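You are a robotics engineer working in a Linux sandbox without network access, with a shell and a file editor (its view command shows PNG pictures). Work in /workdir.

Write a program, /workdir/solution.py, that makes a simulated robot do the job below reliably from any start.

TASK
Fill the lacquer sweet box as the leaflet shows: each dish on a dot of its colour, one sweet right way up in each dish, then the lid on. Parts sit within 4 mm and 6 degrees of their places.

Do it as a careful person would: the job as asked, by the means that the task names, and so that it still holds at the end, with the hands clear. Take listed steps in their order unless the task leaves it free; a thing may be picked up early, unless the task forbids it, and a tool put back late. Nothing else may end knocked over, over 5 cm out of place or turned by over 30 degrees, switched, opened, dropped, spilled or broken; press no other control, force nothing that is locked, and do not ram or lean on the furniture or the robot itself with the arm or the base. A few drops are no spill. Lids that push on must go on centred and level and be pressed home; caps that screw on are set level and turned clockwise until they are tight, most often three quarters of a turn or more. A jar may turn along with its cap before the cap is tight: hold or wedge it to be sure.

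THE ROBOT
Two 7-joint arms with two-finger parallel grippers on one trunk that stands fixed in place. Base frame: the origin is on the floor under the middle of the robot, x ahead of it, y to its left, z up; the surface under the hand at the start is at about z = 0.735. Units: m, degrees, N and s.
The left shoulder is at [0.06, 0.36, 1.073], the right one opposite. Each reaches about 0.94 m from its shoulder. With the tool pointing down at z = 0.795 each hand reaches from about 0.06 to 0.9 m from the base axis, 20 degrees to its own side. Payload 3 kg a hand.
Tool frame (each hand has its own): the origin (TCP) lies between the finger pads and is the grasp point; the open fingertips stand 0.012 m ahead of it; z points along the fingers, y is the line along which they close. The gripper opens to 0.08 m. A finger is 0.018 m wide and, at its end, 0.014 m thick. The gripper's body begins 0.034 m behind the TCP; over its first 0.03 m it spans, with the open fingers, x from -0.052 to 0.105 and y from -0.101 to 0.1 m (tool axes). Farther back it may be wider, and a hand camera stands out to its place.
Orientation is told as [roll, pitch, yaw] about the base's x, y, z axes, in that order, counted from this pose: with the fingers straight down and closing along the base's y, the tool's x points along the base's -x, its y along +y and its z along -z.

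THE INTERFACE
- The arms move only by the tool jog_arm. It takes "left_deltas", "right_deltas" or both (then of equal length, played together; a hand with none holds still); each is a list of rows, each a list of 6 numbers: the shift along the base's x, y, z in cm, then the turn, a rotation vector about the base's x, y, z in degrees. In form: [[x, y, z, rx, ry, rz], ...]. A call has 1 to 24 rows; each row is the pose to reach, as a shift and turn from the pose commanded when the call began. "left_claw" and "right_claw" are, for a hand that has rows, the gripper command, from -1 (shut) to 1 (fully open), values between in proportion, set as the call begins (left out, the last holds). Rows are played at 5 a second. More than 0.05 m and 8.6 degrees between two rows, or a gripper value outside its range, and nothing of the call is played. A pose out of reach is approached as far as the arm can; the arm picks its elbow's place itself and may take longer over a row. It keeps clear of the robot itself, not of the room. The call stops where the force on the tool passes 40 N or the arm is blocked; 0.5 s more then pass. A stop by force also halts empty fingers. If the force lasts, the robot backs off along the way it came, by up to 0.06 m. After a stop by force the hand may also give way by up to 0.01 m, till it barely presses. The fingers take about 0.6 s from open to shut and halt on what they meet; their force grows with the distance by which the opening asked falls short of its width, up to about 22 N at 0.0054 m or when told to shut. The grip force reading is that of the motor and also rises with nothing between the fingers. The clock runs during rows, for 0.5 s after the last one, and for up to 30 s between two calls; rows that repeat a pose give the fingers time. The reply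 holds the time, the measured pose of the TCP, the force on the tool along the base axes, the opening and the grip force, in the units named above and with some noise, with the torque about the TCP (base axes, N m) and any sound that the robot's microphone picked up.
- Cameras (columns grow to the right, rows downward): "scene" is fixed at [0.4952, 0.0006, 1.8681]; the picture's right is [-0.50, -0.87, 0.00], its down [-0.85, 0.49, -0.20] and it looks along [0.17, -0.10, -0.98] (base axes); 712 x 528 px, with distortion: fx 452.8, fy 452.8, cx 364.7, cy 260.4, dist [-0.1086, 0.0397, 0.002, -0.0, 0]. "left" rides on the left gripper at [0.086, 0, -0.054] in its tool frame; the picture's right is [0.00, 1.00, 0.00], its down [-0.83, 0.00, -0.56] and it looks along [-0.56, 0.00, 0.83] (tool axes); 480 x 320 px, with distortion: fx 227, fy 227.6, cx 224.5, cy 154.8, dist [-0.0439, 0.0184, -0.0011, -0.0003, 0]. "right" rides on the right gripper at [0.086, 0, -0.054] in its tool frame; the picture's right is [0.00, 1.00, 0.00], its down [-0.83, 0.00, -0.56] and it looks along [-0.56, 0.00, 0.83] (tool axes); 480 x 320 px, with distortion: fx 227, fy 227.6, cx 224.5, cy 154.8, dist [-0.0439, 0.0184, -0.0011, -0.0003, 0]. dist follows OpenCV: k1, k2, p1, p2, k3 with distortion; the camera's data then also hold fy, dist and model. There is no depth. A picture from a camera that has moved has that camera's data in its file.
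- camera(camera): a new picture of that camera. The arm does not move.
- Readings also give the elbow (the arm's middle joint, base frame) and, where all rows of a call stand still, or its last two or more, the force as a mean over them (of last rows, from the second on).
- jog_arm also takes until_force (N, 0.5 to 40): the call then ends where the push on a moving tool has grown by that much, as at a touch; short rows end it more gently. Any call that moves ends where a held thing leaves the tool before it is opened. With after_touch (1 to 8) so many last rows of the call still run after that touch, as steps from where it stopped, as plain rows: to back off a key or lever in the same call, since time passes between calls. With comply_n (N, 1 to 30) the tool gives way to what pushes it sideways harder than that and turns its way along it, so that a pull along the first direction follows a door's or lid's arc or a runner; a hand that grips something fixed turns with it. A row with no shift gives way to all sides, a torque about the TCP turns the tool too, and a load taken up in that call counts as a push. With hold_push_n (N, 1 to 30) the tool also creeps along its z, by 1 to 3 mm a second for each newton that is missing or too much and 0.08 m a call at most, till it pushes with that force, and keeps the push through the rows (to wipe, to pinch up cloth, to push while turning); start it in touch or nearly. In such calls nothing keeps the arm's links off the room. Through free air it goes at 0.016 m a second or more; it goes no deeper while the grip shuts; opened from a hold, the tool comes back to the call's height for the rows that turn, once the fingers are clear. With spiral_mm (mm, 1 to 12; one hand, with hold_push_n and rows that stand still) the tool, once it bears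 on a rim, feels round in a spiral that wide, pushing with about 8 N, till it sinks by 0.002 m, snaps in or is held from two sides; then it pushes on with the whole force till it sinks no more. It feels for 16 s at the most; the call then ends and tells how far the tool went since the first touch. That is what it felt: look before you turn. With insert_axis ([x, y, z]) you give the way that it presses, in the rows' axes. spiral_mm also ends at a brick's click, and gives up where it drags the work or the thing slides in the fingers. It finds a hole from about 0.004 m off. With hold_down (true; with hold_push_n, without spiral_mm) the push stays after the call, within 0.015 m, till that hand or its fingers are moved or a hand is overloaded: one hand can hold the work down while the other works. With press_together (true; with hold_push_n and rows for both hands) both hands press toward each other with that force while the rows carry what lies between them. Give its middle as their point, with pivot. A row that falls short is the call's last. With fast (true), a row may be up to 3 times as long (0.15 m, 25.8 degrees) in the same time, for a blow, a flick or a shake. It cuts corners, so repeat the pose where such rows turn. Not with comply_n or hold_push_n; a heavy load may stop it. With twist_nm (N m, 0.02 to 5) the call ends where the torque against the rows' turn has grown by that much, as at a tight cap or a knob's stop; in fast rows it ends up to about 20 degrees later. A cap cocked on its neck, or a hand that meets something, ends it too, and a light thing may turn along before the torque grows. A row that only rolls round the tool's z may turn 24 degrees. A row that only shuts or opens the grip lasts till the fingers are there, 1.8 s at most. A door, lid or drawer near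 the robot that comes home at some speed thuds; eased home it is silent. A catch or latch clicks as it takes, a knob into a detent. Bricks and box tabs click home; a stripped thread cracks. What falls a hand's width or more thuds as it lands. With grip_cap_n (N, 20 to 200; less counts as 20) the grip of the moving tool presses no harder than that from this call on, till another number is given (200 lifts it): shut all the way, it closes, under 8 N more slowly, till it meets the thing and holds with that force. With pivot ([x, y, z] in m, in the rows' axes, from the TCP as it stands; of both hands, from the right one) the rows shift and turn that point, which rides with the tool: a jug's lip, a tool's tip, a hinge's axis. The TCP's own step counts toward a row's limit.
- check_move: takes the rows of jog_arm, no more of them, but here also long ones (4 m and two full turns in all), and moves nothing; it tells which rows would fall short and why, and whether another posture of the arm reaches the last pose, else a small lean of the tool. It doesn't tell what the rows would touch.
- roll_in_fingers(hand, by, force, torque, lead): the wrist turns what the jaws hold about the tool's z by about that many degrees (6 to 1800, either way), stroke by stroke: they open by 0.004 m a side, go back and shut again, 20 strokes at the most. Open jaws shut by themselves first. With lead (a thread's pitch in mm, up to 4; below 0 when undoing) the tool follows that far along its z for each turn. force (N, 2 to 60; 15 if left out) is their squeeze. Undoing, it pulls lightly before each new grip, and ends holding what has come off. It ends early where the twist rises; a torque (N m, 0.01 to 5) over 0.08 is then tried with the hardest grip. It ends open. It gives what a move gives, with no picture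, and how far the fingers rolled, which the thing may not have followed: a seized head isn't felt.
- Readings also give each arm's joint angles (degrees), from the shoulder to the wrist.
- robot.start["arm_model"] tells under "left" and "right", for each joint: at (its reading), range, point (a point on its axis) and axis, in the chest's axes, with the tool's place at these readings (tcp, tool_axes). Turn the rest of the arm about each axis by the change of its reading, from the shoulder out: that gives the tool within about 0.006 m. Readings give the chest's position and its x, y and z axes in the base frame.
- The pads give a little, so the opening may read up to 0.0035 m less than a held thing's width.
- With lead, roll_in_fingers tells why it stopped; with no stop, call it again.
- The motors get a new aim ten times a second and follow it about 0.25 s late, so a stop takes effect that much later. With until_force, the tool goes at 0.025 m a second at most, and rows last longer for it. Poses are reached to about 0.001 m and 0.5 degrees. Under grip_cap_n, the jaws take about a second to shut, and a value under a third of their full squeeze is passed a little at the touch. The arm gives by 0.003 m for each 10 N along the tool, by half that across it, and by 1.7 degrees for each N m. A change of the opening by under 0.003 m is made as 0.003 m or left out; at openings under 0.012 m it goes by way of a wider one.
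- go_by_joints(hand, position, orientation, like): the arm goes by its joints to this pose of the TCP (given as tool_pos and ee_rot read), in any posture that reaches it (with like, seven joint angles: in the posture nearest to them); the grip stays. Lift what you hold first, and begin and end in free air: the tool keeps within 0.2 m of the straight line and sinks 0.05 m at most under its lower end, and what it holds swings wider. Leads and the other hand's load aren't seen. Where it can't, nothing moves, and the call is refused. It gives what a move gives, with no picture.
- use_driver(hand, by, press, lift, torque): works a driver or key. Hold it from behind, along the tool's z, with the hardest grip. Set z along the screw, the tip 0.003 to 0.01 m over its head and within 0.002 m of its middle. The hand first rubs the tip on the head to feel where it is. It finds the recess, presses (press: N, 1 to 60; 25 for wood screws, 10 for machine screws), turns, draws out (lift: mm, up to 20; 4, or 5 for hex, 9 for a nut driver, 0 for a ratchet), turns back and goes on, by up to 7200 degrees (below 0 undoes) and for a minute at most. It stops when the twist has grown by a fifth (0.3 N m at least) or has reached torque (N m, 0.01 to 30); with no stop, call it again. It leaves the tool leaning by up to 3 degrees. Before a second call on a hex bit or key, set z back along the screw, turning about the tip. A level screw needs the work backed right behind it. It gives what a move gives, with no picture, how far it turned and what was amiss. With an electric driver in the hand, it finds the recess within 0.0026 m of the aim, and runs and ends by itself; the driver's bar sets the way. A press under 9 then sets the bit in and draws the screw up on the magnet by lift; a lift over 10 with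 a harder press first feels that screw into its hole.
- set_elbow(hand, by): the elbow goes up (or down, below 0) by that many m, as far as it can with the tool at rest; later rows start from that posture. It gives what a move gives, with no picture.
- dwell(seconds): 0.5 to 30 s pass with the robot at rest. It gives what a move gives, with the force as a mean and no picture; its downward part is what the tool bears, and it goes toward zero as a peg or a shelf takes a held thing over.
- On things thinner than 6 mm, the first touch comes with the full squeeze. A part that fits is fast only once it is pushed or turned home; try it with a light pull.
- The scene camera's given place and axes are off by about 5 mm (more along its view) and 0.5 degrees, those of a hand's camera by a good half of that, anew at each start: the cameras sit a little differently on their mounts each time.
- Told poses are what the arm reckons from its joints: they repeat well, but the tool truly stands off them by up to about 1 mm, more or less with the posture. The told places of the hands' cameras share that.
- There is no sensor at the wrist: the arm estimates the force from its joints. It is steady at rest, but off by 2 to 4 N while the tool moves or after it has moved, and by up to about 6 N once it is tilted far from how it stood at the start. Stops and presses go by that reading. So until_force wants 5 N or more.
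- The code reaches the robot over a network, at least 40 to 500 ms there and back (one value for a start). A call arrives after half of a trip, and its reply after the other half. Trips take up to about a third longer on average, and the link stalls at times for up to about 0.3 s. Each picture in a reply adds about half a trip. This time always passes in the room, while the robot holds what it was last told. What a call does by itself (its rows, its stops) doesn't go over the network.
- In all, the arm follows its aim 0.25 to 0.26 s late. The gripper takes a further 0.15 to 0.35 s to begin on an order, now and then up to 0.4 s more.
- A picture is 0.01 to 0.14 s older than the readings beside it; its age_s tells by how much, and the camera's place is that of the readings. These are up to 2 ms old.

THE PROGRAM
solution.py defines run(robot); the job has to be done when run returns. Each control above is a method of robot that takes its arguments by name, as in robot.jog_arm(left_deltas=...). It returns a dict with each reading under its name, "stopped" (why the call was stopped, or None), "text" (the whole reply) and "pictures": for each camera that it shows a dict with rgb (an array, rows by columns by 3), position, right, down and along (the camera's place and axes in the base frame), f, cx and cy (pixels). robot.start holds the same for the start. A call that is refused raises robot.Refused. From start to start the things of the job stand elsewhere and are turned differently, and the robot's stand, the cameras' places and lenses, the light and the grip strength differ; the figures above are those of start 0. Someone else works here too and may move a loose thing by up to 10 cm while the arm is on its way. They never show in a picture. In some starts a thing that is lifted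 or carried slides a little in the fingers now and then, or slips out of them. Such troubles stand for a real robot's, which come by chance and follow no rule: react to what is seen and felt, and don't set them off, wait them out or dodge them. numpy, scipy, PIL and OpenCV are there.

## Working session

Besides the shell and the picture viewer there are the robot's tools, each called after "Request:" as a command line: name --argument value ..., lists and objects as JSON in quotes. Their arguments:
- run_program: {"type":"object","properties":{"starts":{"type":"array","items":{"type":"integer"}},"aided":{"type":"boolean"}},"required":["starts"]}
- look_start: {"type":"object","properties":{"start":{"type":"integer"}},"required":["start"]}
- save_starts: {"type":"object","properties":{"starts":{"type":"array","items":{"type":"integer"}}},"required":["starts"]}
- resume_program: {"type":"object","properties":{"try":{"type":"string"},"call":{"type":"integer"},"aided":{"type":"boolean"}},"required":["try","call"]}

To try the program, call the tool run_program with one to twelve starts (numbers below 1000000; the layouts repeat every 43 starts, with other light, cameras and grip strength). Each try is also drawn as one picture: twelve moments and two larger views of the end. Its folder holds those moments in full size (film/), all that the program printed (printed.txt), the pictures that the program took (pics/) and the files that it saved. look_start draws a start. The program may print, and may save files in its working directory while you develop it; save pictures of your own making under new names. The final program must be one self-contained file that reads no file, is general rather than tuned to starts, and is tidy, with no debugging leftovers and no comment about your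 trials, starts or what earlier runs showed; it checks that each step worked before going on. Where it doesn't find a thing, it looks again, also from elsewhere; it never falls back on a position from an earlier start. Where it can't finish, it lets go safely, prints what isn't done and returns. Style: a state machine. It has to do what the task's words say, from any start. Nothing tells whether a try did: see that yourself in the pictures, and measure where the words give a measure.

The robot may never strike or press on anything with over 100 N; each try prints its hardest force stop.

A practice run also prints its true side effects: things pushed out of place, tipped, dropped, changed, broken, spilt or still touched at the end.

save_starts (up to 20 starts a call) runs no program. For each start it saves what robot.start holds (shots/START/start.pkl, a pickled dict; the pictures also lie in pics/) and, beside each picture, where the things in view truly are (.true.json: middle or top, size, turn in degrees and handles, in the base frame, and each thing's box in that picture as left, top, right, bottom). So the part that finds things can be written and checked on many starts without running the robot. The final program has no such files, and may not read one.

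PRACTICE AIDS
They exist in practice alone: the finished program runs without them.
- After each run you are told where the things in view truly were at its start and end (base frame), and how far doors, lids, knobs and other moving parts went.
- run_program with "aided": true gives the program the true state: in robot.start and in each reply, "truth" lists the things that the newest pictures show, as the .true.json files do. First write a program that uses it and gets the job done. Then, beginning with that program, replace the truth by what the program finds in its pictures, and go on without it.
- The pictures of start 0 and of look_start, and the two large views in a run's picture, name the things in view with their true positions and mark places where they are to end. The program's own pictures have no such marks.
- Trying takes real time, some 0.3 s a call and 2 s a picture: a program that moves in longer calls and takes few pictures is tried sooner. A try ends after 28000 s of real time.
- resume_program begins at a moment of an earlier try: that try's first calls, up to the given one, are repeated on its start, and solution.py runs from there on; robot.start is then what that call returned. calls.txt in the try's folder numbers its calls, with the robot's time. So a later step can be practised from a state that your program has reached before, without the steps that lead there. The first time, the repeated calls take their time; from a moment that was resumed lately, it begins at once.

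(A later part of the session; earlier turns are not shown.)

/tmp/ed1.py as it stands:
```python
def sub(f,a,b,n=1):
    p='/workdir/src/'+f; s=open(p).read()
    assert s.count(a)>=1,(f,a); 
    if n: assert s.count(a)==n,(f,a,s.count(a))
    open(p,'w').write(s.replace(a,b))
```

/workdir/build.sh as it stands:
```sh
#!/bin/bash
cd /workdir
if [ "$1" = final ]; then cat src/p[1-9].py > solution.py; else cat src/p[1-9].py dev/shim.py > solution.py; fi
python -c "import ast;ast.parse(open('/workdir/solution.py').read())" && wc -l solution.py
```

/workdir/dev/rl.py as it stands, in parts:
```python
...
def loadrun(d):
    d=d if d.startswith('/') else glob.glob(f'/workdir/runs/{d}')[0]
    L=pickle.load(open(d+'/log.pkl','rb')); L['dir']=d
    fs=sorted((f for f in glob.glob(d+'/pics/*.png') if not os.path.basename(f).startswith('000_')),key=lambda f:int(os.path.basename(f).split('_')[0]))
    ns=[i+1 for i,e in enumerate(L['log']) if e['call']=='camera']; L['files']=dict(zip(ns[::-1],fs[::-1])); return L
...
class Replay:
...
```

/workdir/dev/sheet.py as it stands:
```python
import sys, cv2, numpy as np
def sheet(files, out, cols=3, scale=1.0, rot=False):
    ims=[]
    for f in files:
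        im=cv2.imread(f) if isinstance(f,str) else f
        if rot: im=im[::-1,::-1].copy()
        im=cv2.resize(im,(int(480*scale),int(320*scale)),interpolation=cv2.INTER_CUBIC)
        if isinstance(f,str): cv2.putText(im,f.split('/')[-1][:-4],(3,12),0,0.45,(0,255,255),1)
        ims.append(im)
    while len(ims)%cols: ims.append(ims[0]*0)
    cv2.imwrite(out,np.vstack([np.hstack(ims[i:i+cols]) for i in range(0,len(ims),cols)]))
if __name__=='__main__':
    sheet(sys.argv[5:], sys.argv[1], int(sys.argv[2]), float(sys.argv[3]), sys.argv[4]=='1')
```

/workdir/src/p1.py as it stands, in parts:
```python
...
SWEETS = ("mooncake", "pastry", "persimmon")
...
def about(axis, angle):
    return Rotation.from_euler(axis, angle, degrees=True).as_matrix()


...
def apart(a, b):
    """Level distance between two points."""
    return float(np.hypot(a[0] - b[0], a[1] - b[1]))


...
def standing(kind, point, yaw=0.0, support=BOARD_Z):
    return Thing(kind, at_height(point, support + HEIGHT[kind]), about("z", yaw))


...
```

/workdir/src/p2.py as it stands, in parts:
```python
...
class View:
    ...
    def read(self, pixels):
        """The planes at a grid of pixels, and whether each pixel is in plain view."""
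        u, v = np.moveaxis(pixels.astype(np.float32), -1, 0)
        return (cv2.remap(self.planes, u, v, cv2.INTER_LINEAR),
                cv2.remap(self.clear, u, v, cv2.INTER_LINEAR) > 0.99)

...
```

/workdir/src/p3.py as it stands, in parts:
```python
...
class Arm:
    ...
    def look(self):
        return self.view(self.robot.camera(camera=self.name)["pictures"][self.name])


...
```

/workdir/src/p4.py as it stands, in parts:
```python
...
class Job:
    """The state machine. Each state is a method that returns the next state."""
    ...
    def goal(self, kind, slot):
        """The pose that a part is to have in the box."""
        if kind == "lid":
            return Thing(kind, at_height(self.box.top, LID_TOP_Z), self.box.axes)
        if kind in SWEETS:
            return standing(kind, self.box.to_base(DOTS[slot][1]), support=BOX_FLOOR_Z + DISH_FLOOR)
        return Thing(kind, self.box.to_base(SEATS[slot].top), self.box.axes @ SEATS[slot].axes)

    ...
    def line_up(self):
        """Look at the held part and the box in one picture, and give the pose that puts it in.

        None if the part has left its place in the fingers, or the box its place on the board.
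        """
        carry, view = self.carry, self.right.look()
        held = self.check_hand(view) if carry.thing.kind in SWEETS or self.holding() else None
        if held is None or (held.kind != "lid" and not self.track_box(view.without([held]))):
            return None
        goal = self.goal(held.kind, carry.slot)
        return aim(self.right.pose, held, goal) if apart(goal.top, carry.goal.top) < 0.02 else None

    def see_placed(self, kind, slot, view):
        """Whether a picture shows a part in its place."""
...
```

```bash
cd /workdir/dev; cat > placed2.py <<'EOF'
from ov import *
import re
KIND={'mooncake':'mooncake','white pastry':'pastry','dried persimmon':'persimmon'}
rows=[]
for p in sorted(sum((glob.glob('/workdir/runs/'+a) for a in sys.argv[1:]),[])):
    if not os.path.exists(p+'/log.pkl'): continue
    L=loadrun(p); lines=open(p+'/out.txt').read().split('\n'); j=Job(Replay(L)); first=False
    for i,l in enumerate(lines):
        m=re.match(r'   plan (\w+) (\w+) (\w+) .*slot (\w+).*place (\[.*?\])',l)
        if m: kind=m.group(3); slot=m.group(4); ang=eval(m.group(5))
        m=re.match(r'(\d+) camera',l)
        if m:
            last=int(m.group(1))
            if st=='drop_sweet': hn=last
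        if l.startswith('== '):
            st=l.split()[1]; first=st=='inspect'
            if first: n0=int(re.search(r'call (\d+)',l).group(1))
        m=re.match(r'   track_box True box (\[.*?\]) yaw (\S+)',l)
        if m and first and kind in SWEETS:
            first=False
            box=standing('box',eval(m.group(1)),float(m.group(2))); j.box=box
            T=L['log'][last-1]['reply'].get('truth') or []
            b=[t for t in T if t['name']=='lacquer sweet box'][0]; goal=j.goal(kind,int(slot))
            q=min((t for t in T if KIND.get(t['name'])==kind),key=lambda t:apart(t['centre'],goal.top))
            off=(np.array(q['centre'])-b['centre']-(goal.top-box.top))*[1,1,0]*1000
            rel=L['log'][n0-2]['reply']; pre=L['log'][n0-3]['reply']
            tcp=np.array(rel['right_tool_pos']); A=about('z',ang[0])
            offt=(np.array(q['centre'])-tcp)*[1,1,0]*1000@A
            rows.append((np.linalg.norm(off),os.path.basename(p),n0,kind,slot,ang,(off@A)[:2],offt[:2],pre['right_opening'],pre['right_finger_force']))
rows.sort(key=lambda r:-r[0])
np.set_printoptions(precision=1)
for r in rows[:22]: print('%.1f'%r[0],*r[1:])
for k in SWEETS:
    R=[r for r in rows if r[3]==k]; print(k,len(R),'rel box',np.mean([r[6] for r in R],0),np.std([r[6] for r in R],0),'rel tcp',np.mean([r[7] for r in R],0),np.std([r[7] for r in R],0))
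EOF
python placed2.py '022_*' '026_*'
```

```text
5.4 026_start18 346 pastry 3 [105.0, -0.0, 0.0] [-1.8  5.1] [-2.  5.] 0.042 0.1
3.2 022_start25 205 mooncake 4 [15.0, -0.0, 0.0] [-3.2 -0. ] [-0.3 -0.4] 0.0406 9.0
2.7 022_start6 217 mooncake 2 [45.0, -0.0, 0.0] [-2.  -1.8] [-1.8 -1.1] 0.0405 6.5
2.4 022_start5 344 pastry 5 [45.0, -0.0, 0.0] [-2.3 -0.7] [-0.6 -0.3] 0.0405 1.5
2.1 026_start10 364 mooncake 2 [45.0, 10.0, 0.0] [-1.9  0.8] [-1.6  0.9] 0.0402 9.9
2.1 022_start2 185 mooncake 4 [15.0, -0.0, 0.0] [-1.5 -1.4] [-0.3 -0.1] 0.0406 5.3
2.0 026_start10 521 pastry 1 [165.0, -15.0, 0.0] [ 0.4 -2. ] [ 0.5 -0.6] 0.0396 1.9
1.9 026_start15 196 mooncake 2 [75.0, -0.0, 0.0] [-1.8 -0.7] [-0.8  0.2] 0.0402 10.8
1.9 022_start4 255 mooncake 2 [60.0, -0.0, 0.0] [-1.5 -1.2] [-1.4 -0.5] 0.0409 7.2
1.7 022_start2 321 pastry 3 [90.0, -0.0, 0.0] [-0.7  1.6] [0.5 0.1] 0.0403 1.2
1.6 026_start10 427 pastry 3 [105.0, -0.0, 0.0] [1.4 0.7] [ 0.8 -0.2] 0.0418 0.1
1.6 026_start13 227 mooncake 2 [60.0, -0.0, 0.0] [-1.5 -0.4] [-1.2  0. ] 0.0406 6.5
1.6 022_start6 353 pastry 5 [75.0, -0.0, 0.0] [-1.5  0.6] [-0.1  0.4] 0.0405 1.2
1.6 026_start31 348 pastry 3 [105.0, -0.0, 0.0] [1.5 0.4] [0.6 0.2] 0.0418 0.0
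1.5 026_start12 379 pastry 3 [105.0, -0.0, 0.0] [-1.5 -0.3] [0.2 0.8] 0.0409 1.3
1.5 022_start5 266 mooncake 6 [105.0, -0.0, 0.0] [-0.9  1.2] [-0.   0.3] 0.0407 5.7
1.5 026_start10 270 mooncake 4 [15.0, -0.0, 0.0] [-1.3 -0.7] [0.  0.5] 0.0402 9.4
1.5 026_start14 257 mooncake 4 [15.0, -0.0, 0.0] [-0.8  1.3] [-0.5  0.8] 0.0407 8.8
1.5 026_start40 258 mooncake 4 [15.0, -0.0, 0.0] [0.3 1.5] [ 0.2 -0.1] 0.041 5.5
1.5 026_start40 392 pastry 1 [15.0, 15.0, -0.0] [-0.3 -1.5] [-0.6 -1.3] 0.0412 1.3
1.4 022_start25 335 persimmon 0 [45.0, -0.0, 0.0] [ 1.4 -0. ] [0.7 0.3] 0.0395 9.6
1.4 022_start6 476 persimmon 0 [30.0, -0.0, 0.0] [-1.4 -0.4] [-0.8 -0.2] 0.0401 8.6
mooncake 54 rel box [-0.6  0. ] [0.8 0.7] rel tcp [-0.2  0. ] [0.6 0.5]
pastry 54 rel box [-0.3  0. ] [0.8 1. ] rel tcp [-0.1  0.2] [0.6 0.8]
persimmon 18 rel box [-0.3  0.1] [0.8 0.4] rel tcp [-0.   0.1] [0.6 0.4]
```

```bash
cd /workdir/dev; cat > boxerr.py <<'EOF'
from rl import *
import re,collections
E=collections.defaultdict(list)
for p in sorted(sum((glob.glob('/workdir/runs/'+a) for a in sys.argv[1:]),[])):
    if not os.path.exists(p+'/log.pkl'): continue
    prev=None; ins=[]; oth=[]
    for l in open(p+'/out.txt'):
        if l.startswith('== '): st=l.split()[1]
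        m=re.match(r'(\d+) camera',l)
        if m: last=int(m.group(1))
        m=re.match(r'   track_box True box (\[.*?\]) yaw (\S+) .* m (\S+) sh (\S+) \| true (\[.*?\]) yaw (\S+)',l)
        if m:
            e=(np.array(eval(m.group(1)))-eval(m.group(5)))[:2]*1000; dy=(float(m.group(2))-float(m.group(6))-90+30)%60-30
            (ins if st=='inspect' else oth).append((st,last,e,dy,float(m.group(3)),float(m.group(4))))
    if not ins: continue
    mu=np.median([r[2] for r in ins],0); my=np.median([r[3] for r in ins])
    print(os.path.basename(p),'inspect median',mu,'%.1f'%my,'| sd',np.std([r[2] for r in ins],0))
    for r in ins+oth:
        E[r[0]].append([*r[2],r[3]])
        if np.linalg.norm(r[2])>1.9 or abs(r[3])>1.5: print('     ',r)
for k,v in E.items(): print(k,len(v),np.mean(v,0),np.std(v,0))
EOF
python boxerr.py '022_*' '026_*'
```

```text
022_start10 inspect median [ 0.  -0.7] -0.2 | sd [0.09 0.08]
      ('calibrate', 3, array([-3. , -2.7]), -0.09999999999999432, 0.0, 0.0)
022_start14 inspect median [ 0.3 -0.5] 0.1 | sd [0.13 0.19]
      ('calibrate', 3, array([-2.9, -1.8]), -0.09999999999999432, 0.88, 0.98)
022_start2 inspect median [-0.9 -1. ] -0.5 | sd [0.44 0.25]
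      ('calibrate', 3, array([-0.9,  3.5]), -0.20000000000000284, 0.0, 0.0)
      ('seat_dish', 72, array([-1.9,  0.1]), -0.9000000000000057, 0.84, 0.33)
      ('drop_sweet', 316, array([-1.7, -1.4]), -0.5, 0.75, 0.41)
022_start25 inspect median [0.25 0.2 ] 0.1 | sd [0.11 0.13]
022_start27 inspect median [-0.2 -0.1] 0.2 | sd [0.05 0.22]
      ('calibrate', 3, array([-3. , -0.1]), 0.0, 0.0, 0.0)
022_start3 inspect median [-0.4 -0.7] -0.3 | sd [0.22 0.12]
      ('calibrate', 3, array([-4.4, -0.1]), -0.09999999999999432, 0.0, 0.0)
022_start33 inspect median [-0.2 -0.3] 0.0 | sd [0.16 0.16]
022_start35 inspect median [ 0.4  -0.95] -0.5 | sd [0.2  0.16]
      ('calibrate', 3, array([ 0.1, -2.1]), 0.0, 0.62, 1.0)
022_start4 inspect median [-0.1 -0.2] 0.1 | sd [0.3  0.21]
022_start42 inspect median [ 0.6  -0.05] -0.3 | sd [0.16 0.17]
      ('calibrate', 3, array([-1.1,  1.9]), 0.0, 0.0, 0.0)
022_start5 inspect median [-0.05 -0.75] 0.0 | sd [0.29 0.26]
      ('calibrate', 3, array([-0.4, -2.5]), -0.09999999999999432, 0.63, 0.94)
022_start6 inspect median [-0.2  -0.45] -0.1 | sd [0.18 0.14]
      ('calibrate', 3, array([-3.3, -4.8]), -0.09999999999999432, 0.85, 0.99)
026_start10 inspect median [-0.15 -0.5 ] 0.0 | sd [0.29 0.19]
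      ('calibrate', 3, array([-3.1, -2.8]), -0.09999999999999432, 0.0, 0.0)
026_start12 inspect median [ 0.65 -0.6 ] 0.6 | sd [0.28 0.28]
      ('calibrate', 3, array([ 0.3, -5. ]), 0.20000000000000284, 0.0, 0.0)
026_start13 inspect median [0.7 0.5] 0.5 | sd [0.2  0.28]
      ('calibrate', 3, array([2.1, 0.5]), 0.09999999999999432, 0.66, 0.99)
026_start14 inspect median [ 0.25 -0.7 ] 0.0 | sd [0.28 0.22]
      ('calibrate', 3, array([-3.1, -2. ]), -0.09999999999999432, 0.88, 0.97)
026_start15 inspect median [-0.4  -1.05] 0.0 | sd [0.28 0.31]
      ('calibrate', 3, array([-5.8,  0.3]), 0.0, 0.0, 0.0)
026_start18 inspect median [ 0.3  -0.35] -0.3 | sd [0.15 0.39]
      ('calibrate', 3, array([1.1, 2.2]), 0.4000000000000057, 0.84, 0.99)
026_start19 inspect median [ 0.  -0.2] 0.1 | sd [0.23 0.23]
      ('calibrate', 3, array([1.5, 2.7]), 0.0, 0.55, 0.99)
026_start27 inspect median [-0.6  -0.35] 0.3 | sd [0.17 0.49]
      ('calibrate', 3, array([-2.8, -0.2]), -0.09999999999999432, 0.0, 0.0)
026_start3 inspect median [ 0.2  -0.15] -0.0 | sd [0.5  0.12]
      ('calibrate', 3, array([-4.6, -0.2]), 0.0, 0.0, 0.0)
026_start31 inspect median [-0.2   0.15] 0.3 | sd [0.4  0.43]
      ('calibrate', 3, array([0.6, 3.2]), -0.09999999999999432, 0.81, 0.9)
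026_start36 inspect median [ 0.2 -0.5] -0.3 | sd [0.24 0.1 ]
      ('calibrate', 3, array([-1.6, -1.6]), 0.0, 0.57, 0.91)
026_start40 inspect median [-0.05  0.2 ] 0.4 | sd [0.3  0.24]
inspect 284 [ 0.03 -0.39 -0.  ] [0.46 0.49 0.31]
calibrate 24 [-1.4  -0.39 -0.04] [2.14 2.24 0.14]
seat_dish 145 [-0.1  -0.34 -0.05] [0.49 0.52 0.33]
drop_sweet 108 [-0.07 -0.31 -0.  ] [0.48 0.55 0.36]
survey 24 [-0.37 -0.27 -0.2 ] [0.32 0.38 0.12]
```

```bash
cd /workdir; awk '/^18[6-9] |^== .*call 18[5-9]/{p=1} p{print} /^208 /{exit}' runs/022_start25/out.txt | cut -c1-220
```

```text
186 t=390.6 r [0.7325, -0.1729, 0.7945] [0.3, 0.0, 60.2] F[-1.4, -0.1, 1.1] o=0.0502 g=0.0
187 t=392.2 r [0.7324, -0.1734, 0.8376] [0.3, 0.0, 60.1] F[2.1, -0.7, 1.7] o=0.0502 g=0.1
== inspect (call 187)
188 t=395.2 r [0.6986, -0.231, 0.9306] [0.0, 14.7, -0.3] F[0.2, 0.3, 0.8] o=0.0801 g=0.0
189 camera right
   track_box True box [0.6983, -0.2318, 0.793] yaw 0.1 tilt 0.0 m 0.84 sh 1.00 | true [0.698, -0.232, 0.77] yaw -90.0 tilt 0 err [0.3, 0.2, 0.0]
== choose (call 189)
   plan right around mooncake [0.4998, -0.4324, 0.771] yaw 0.0 tilt 0.0 m 0.96 sh 1.00 | true [0.5, -0.432, 0.759] yaw -56.0 tilt 0 err [-0.2, -0.4, 0.0] -> slot 4 [0.63, -0.232, 0.78] pick [30.0, -0.0, 0.0] place [15.0,
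== approach (call 189)
190 t=400.3 r [0.4998, -0.4324, 0.8555] [0.0, 0.1, 29.9] F[0.0, -1.3, 0.5] o=0.0619 g=0.0
191 camera right
   sight mooncake [0.5005, -0.4313, 0.771] yaw 0.0 tilt 0.0 m 0.88 sh 1.00 | true [0.5, -0.432, 0.759] yaw -56.0 tilt 0 err [0.5, 0.7, 0.0]
192 t=402.2 r [0.4998, -0.4316, 0.806] [0.0, 0.2, 29.9] F[1.1, -1.1, 1.5] o=0.0619 g=0.1
193 camera right
   sight mooncake [0.5004, -0.4315, 0.7709] yaw 0.0 tilt 0.0 m 0.86 sh 1.00 | true [0.5, -0.432, 0.759] yaw -56.0 tilt 0 err [0.4, 0.5, -0.1]
== grasp (call 193)
194 t=404.1 r [0.5004, -0.4312, 0.7956] [0.0, 0.2, 30.4] F[0.3, 0.1, 0.3] o=0.0619 g=0.1
195 t=406.5 r [0.501, -0.4318, 0.771] [-0.2, -0.3, 30.1] F[0.2, 0.1, 0.8] o=0.0619 g=0.0
196 t=408.7 r [0.501, -0.4318, 0.7708] [-0.1, -0.3, 30.1] F[0.3, 0.2, 0.8] o=0.0406 g=8.7
197 t=410.5 r [0.5006, -0.4314, 0.8389] [-0.1, -0.2, 30.1] F[0.1, -1.0, -1.1] o=0.0406 g=8.0
198 camera right
   check_hand mooncake [0.5006, -0.4314, 0.839] yaw 0.1 tilt 0.2 m 0.00 sh 0.00 | true [0.5, -0.432, 0.827] yaw -56.0 tilt 0 err [0.6, 0.6, 0.0]
== drop_sweet (call 198)
199 t=413.2 r [0.63, -0.2315, 0.8315] [0.1, -0.3, 15.0] F[0.0, -1.4, -0.9] o=0.0406 g=8.4
200 camera right
   check_hand mooncake [0.63, -0.2315, 0.8316] yaw -15.0 tilt 0.3 m 0.00 sh 0.00 | true [0.63, -0.232, 0.821] yaw -71.0 tilt 0 err [0.1, 0.5, -1.4]
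   track_box True box [0.696, -0.2322, 0.793] yaw 0.2 tilt 0.0 m 0.57 sh 0.51
201 t=415.0 r [0.6283, -0.2333, 0.8272] [0.1, -0.3, 15.0] F[1.0, -0.6, 0.2] o=0.0406 g=8.6
202 t=417.0 r [0.6286, -0.2323, 0.8023] [0.1, -0.3, 15.0] F[1.2, 0.1, -0.1] o=0.0406 g=9.1
203 t=418.6 r [0.6271, -0.2325, 0.7946] [0.1, -0.3, 15.0] F[0.6, -0.3, 0.7] o=0.0406 g=9.0
204 t=420.6 r [0.6272, -0.2325, 0.7948] [0.1, -0.3, 15.0] F[0.6, -0.3, 1.0] o=0.0507 g=0.1
205 t=422.3 r [0.6276, -0.2328, 0.8378] [0.1, -0.3, 15.0] F[1.3, -1.1, 0.7] o=0.0507 g=0.0
== inspect (call 205)
206 t=424.1 r [0.6959, -0.2321, 0.9303] [0.1, 15.0, -0.1] F[0.8, 1.0, 2.0] o=0.0796 g=0.1
207 camera right
   track_box True box [0.6981, -0.2317, 0.793] yaw 0.1 tilt 0.0 m 0.86 sh 1.00 | true [0.698, -0.232, 0.77] yaw -90.0 tilt 0 err [0.1, 0.3, 0.0]
== choose (call 207)
   plan right around mooncake [0.5587, -0.5612, 0.771] yaw 0.0 tilt 0.0 m 0.90 sh 1.00 | true [0.559, -0.561, 0.759] yaw -90.0 tilt 0 err [-0.3, -0.2, 0.0] -> slot 6 [0.732, -0.29, 0.78] pick [30.0, -0.0, 0.0] place [105
== approach (call 207)
208 t=428.0 r [0.5591, -0.5613, 0.856] [-0.1, 0.3, 29.9] F[0.6, -0.6, 2.4] o=0.0616 g=0.0
```

```bash
cd /workdir/dev; cat > boxerr2.py <<'EOF'
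from rl import *
import re,collections
E=collections.defaultdict(list)
for p in sorted(sum((glob.glob('/workdir/runs/'+a) for a in sys.argv[1:]),[])):
    if not os.path.exists(p+'/log.pkl'): continue
    prev=None
    for l in open(p+'/out.txt'):
        if l.startswith('== '): st=l.split()[1]
        m=re.match(r'(\d+) camera',l)
        if m: last=int(m.group(1))
        m=re.match(r'   track_box True box (\[.*?\]) yaw (\S+) .* m (\S+) sh (\S+)',l)
        if m:
            r=(st,last,np.array(eval(m.group(1)))[:2]*1000,float(m.group(2)),float(m.group(3)),float(m.group(4)))
            if st in('seat_dish','drop_sweet') and prev:
                E[st].append((np.linalg.norm(r[2]-prev[2]),os.path.basename(p),last,r[2]-prev[2],round(r[3]-prev[3],1),r[4],r[5]))
            if st in('inspect','survey'): prev=r
for k,v in E.items():
    print(k,len(v),np.percentile([e[0] for e in v],[50,90,99]))
    for e in sorted(v,key=lambda e:-e[0])[:10]: print('   ',*e[1:])
EOF
python boxerr2.py '022_*' '026_*'
```

```text
seat_dish 169 [0.5  0.98 1.53]
    022_start33 45 [1.2 1.1] -0.1 0.83 0.59
    022_start3 566 [-0.4  1.5] 0.2 0.96 0.36
    026_start13 110 [-0.8 -1.3] 0.0 0.8 0.4
    022_start2 72 [-1.   1.1] 0.0 0.84 0.33
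    026_start13 39 [-1.4  0. ] -0.1 0.0 0.0
    026_start14 58 [0.  1.4] 0.2 0.82 0.33
    022_start2 141 [-0.2  1.3] -0.4 0.81 0.37
    026_start12 204 [-1.2 -0.1] 0.1 0.66 0.35
    026_start31 197 [ 0.  -1.2] -0.1 0.86 0.38
    022_start25 163 [-1.  -0.6] 0.1 0.78 0.35
drop_sweet 126 [0.59 1.08 1.51]
    022_start25 200 [-2.3 -0.4] 0.1 0.57 0.51
    026_start18 277 [-1.5  0.2] 0.1 0.77 0.52
    026_start10 516 [0.5 1.4] -0.2 0.76 0.32
    022_start2 198 [-0.1  1.4] 0.1 0.71 0.42
    026_start15 359 [-0.5  1.3] 0.0 0.75 0.39
    026_start14 356 [ 1.2 -0.4] 0.2 0.81 0.39
    022_start35 327 [-0.3  1.2] -0.1 0.65 0.42
    022_start2 271 [-0.2  1.2] -0.1 0.73 0.41
    026_start13 361 [-1.1 -0.5] -0.1 0.64 0.59
    026_start12 272 [-0.6  1. ] 0.0 0.7 0.52
```

```bash
cd /workdir; python - <<'EOF'
exec(open('/tmp/ed1.py').read())
sub('p4.py','''        carry, view = self.carry, self.right.look()
''','''        carry, view, before = self.carry, self.right.look(), self.box
''')
sub('p4.py','''            return None
        goal = self.goal(held.kind, carry.slot)
''','''            return None
        if held.kind in SWEETS and apart(self.box.top, before.top) < 0.003:
            self.box = before       # it has not moved, and the last picture showed more of it
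        goal = self.goal(held.kind, carry.slot)
''')
EOF
./build.sh
```

```text
1500 solution.py
```

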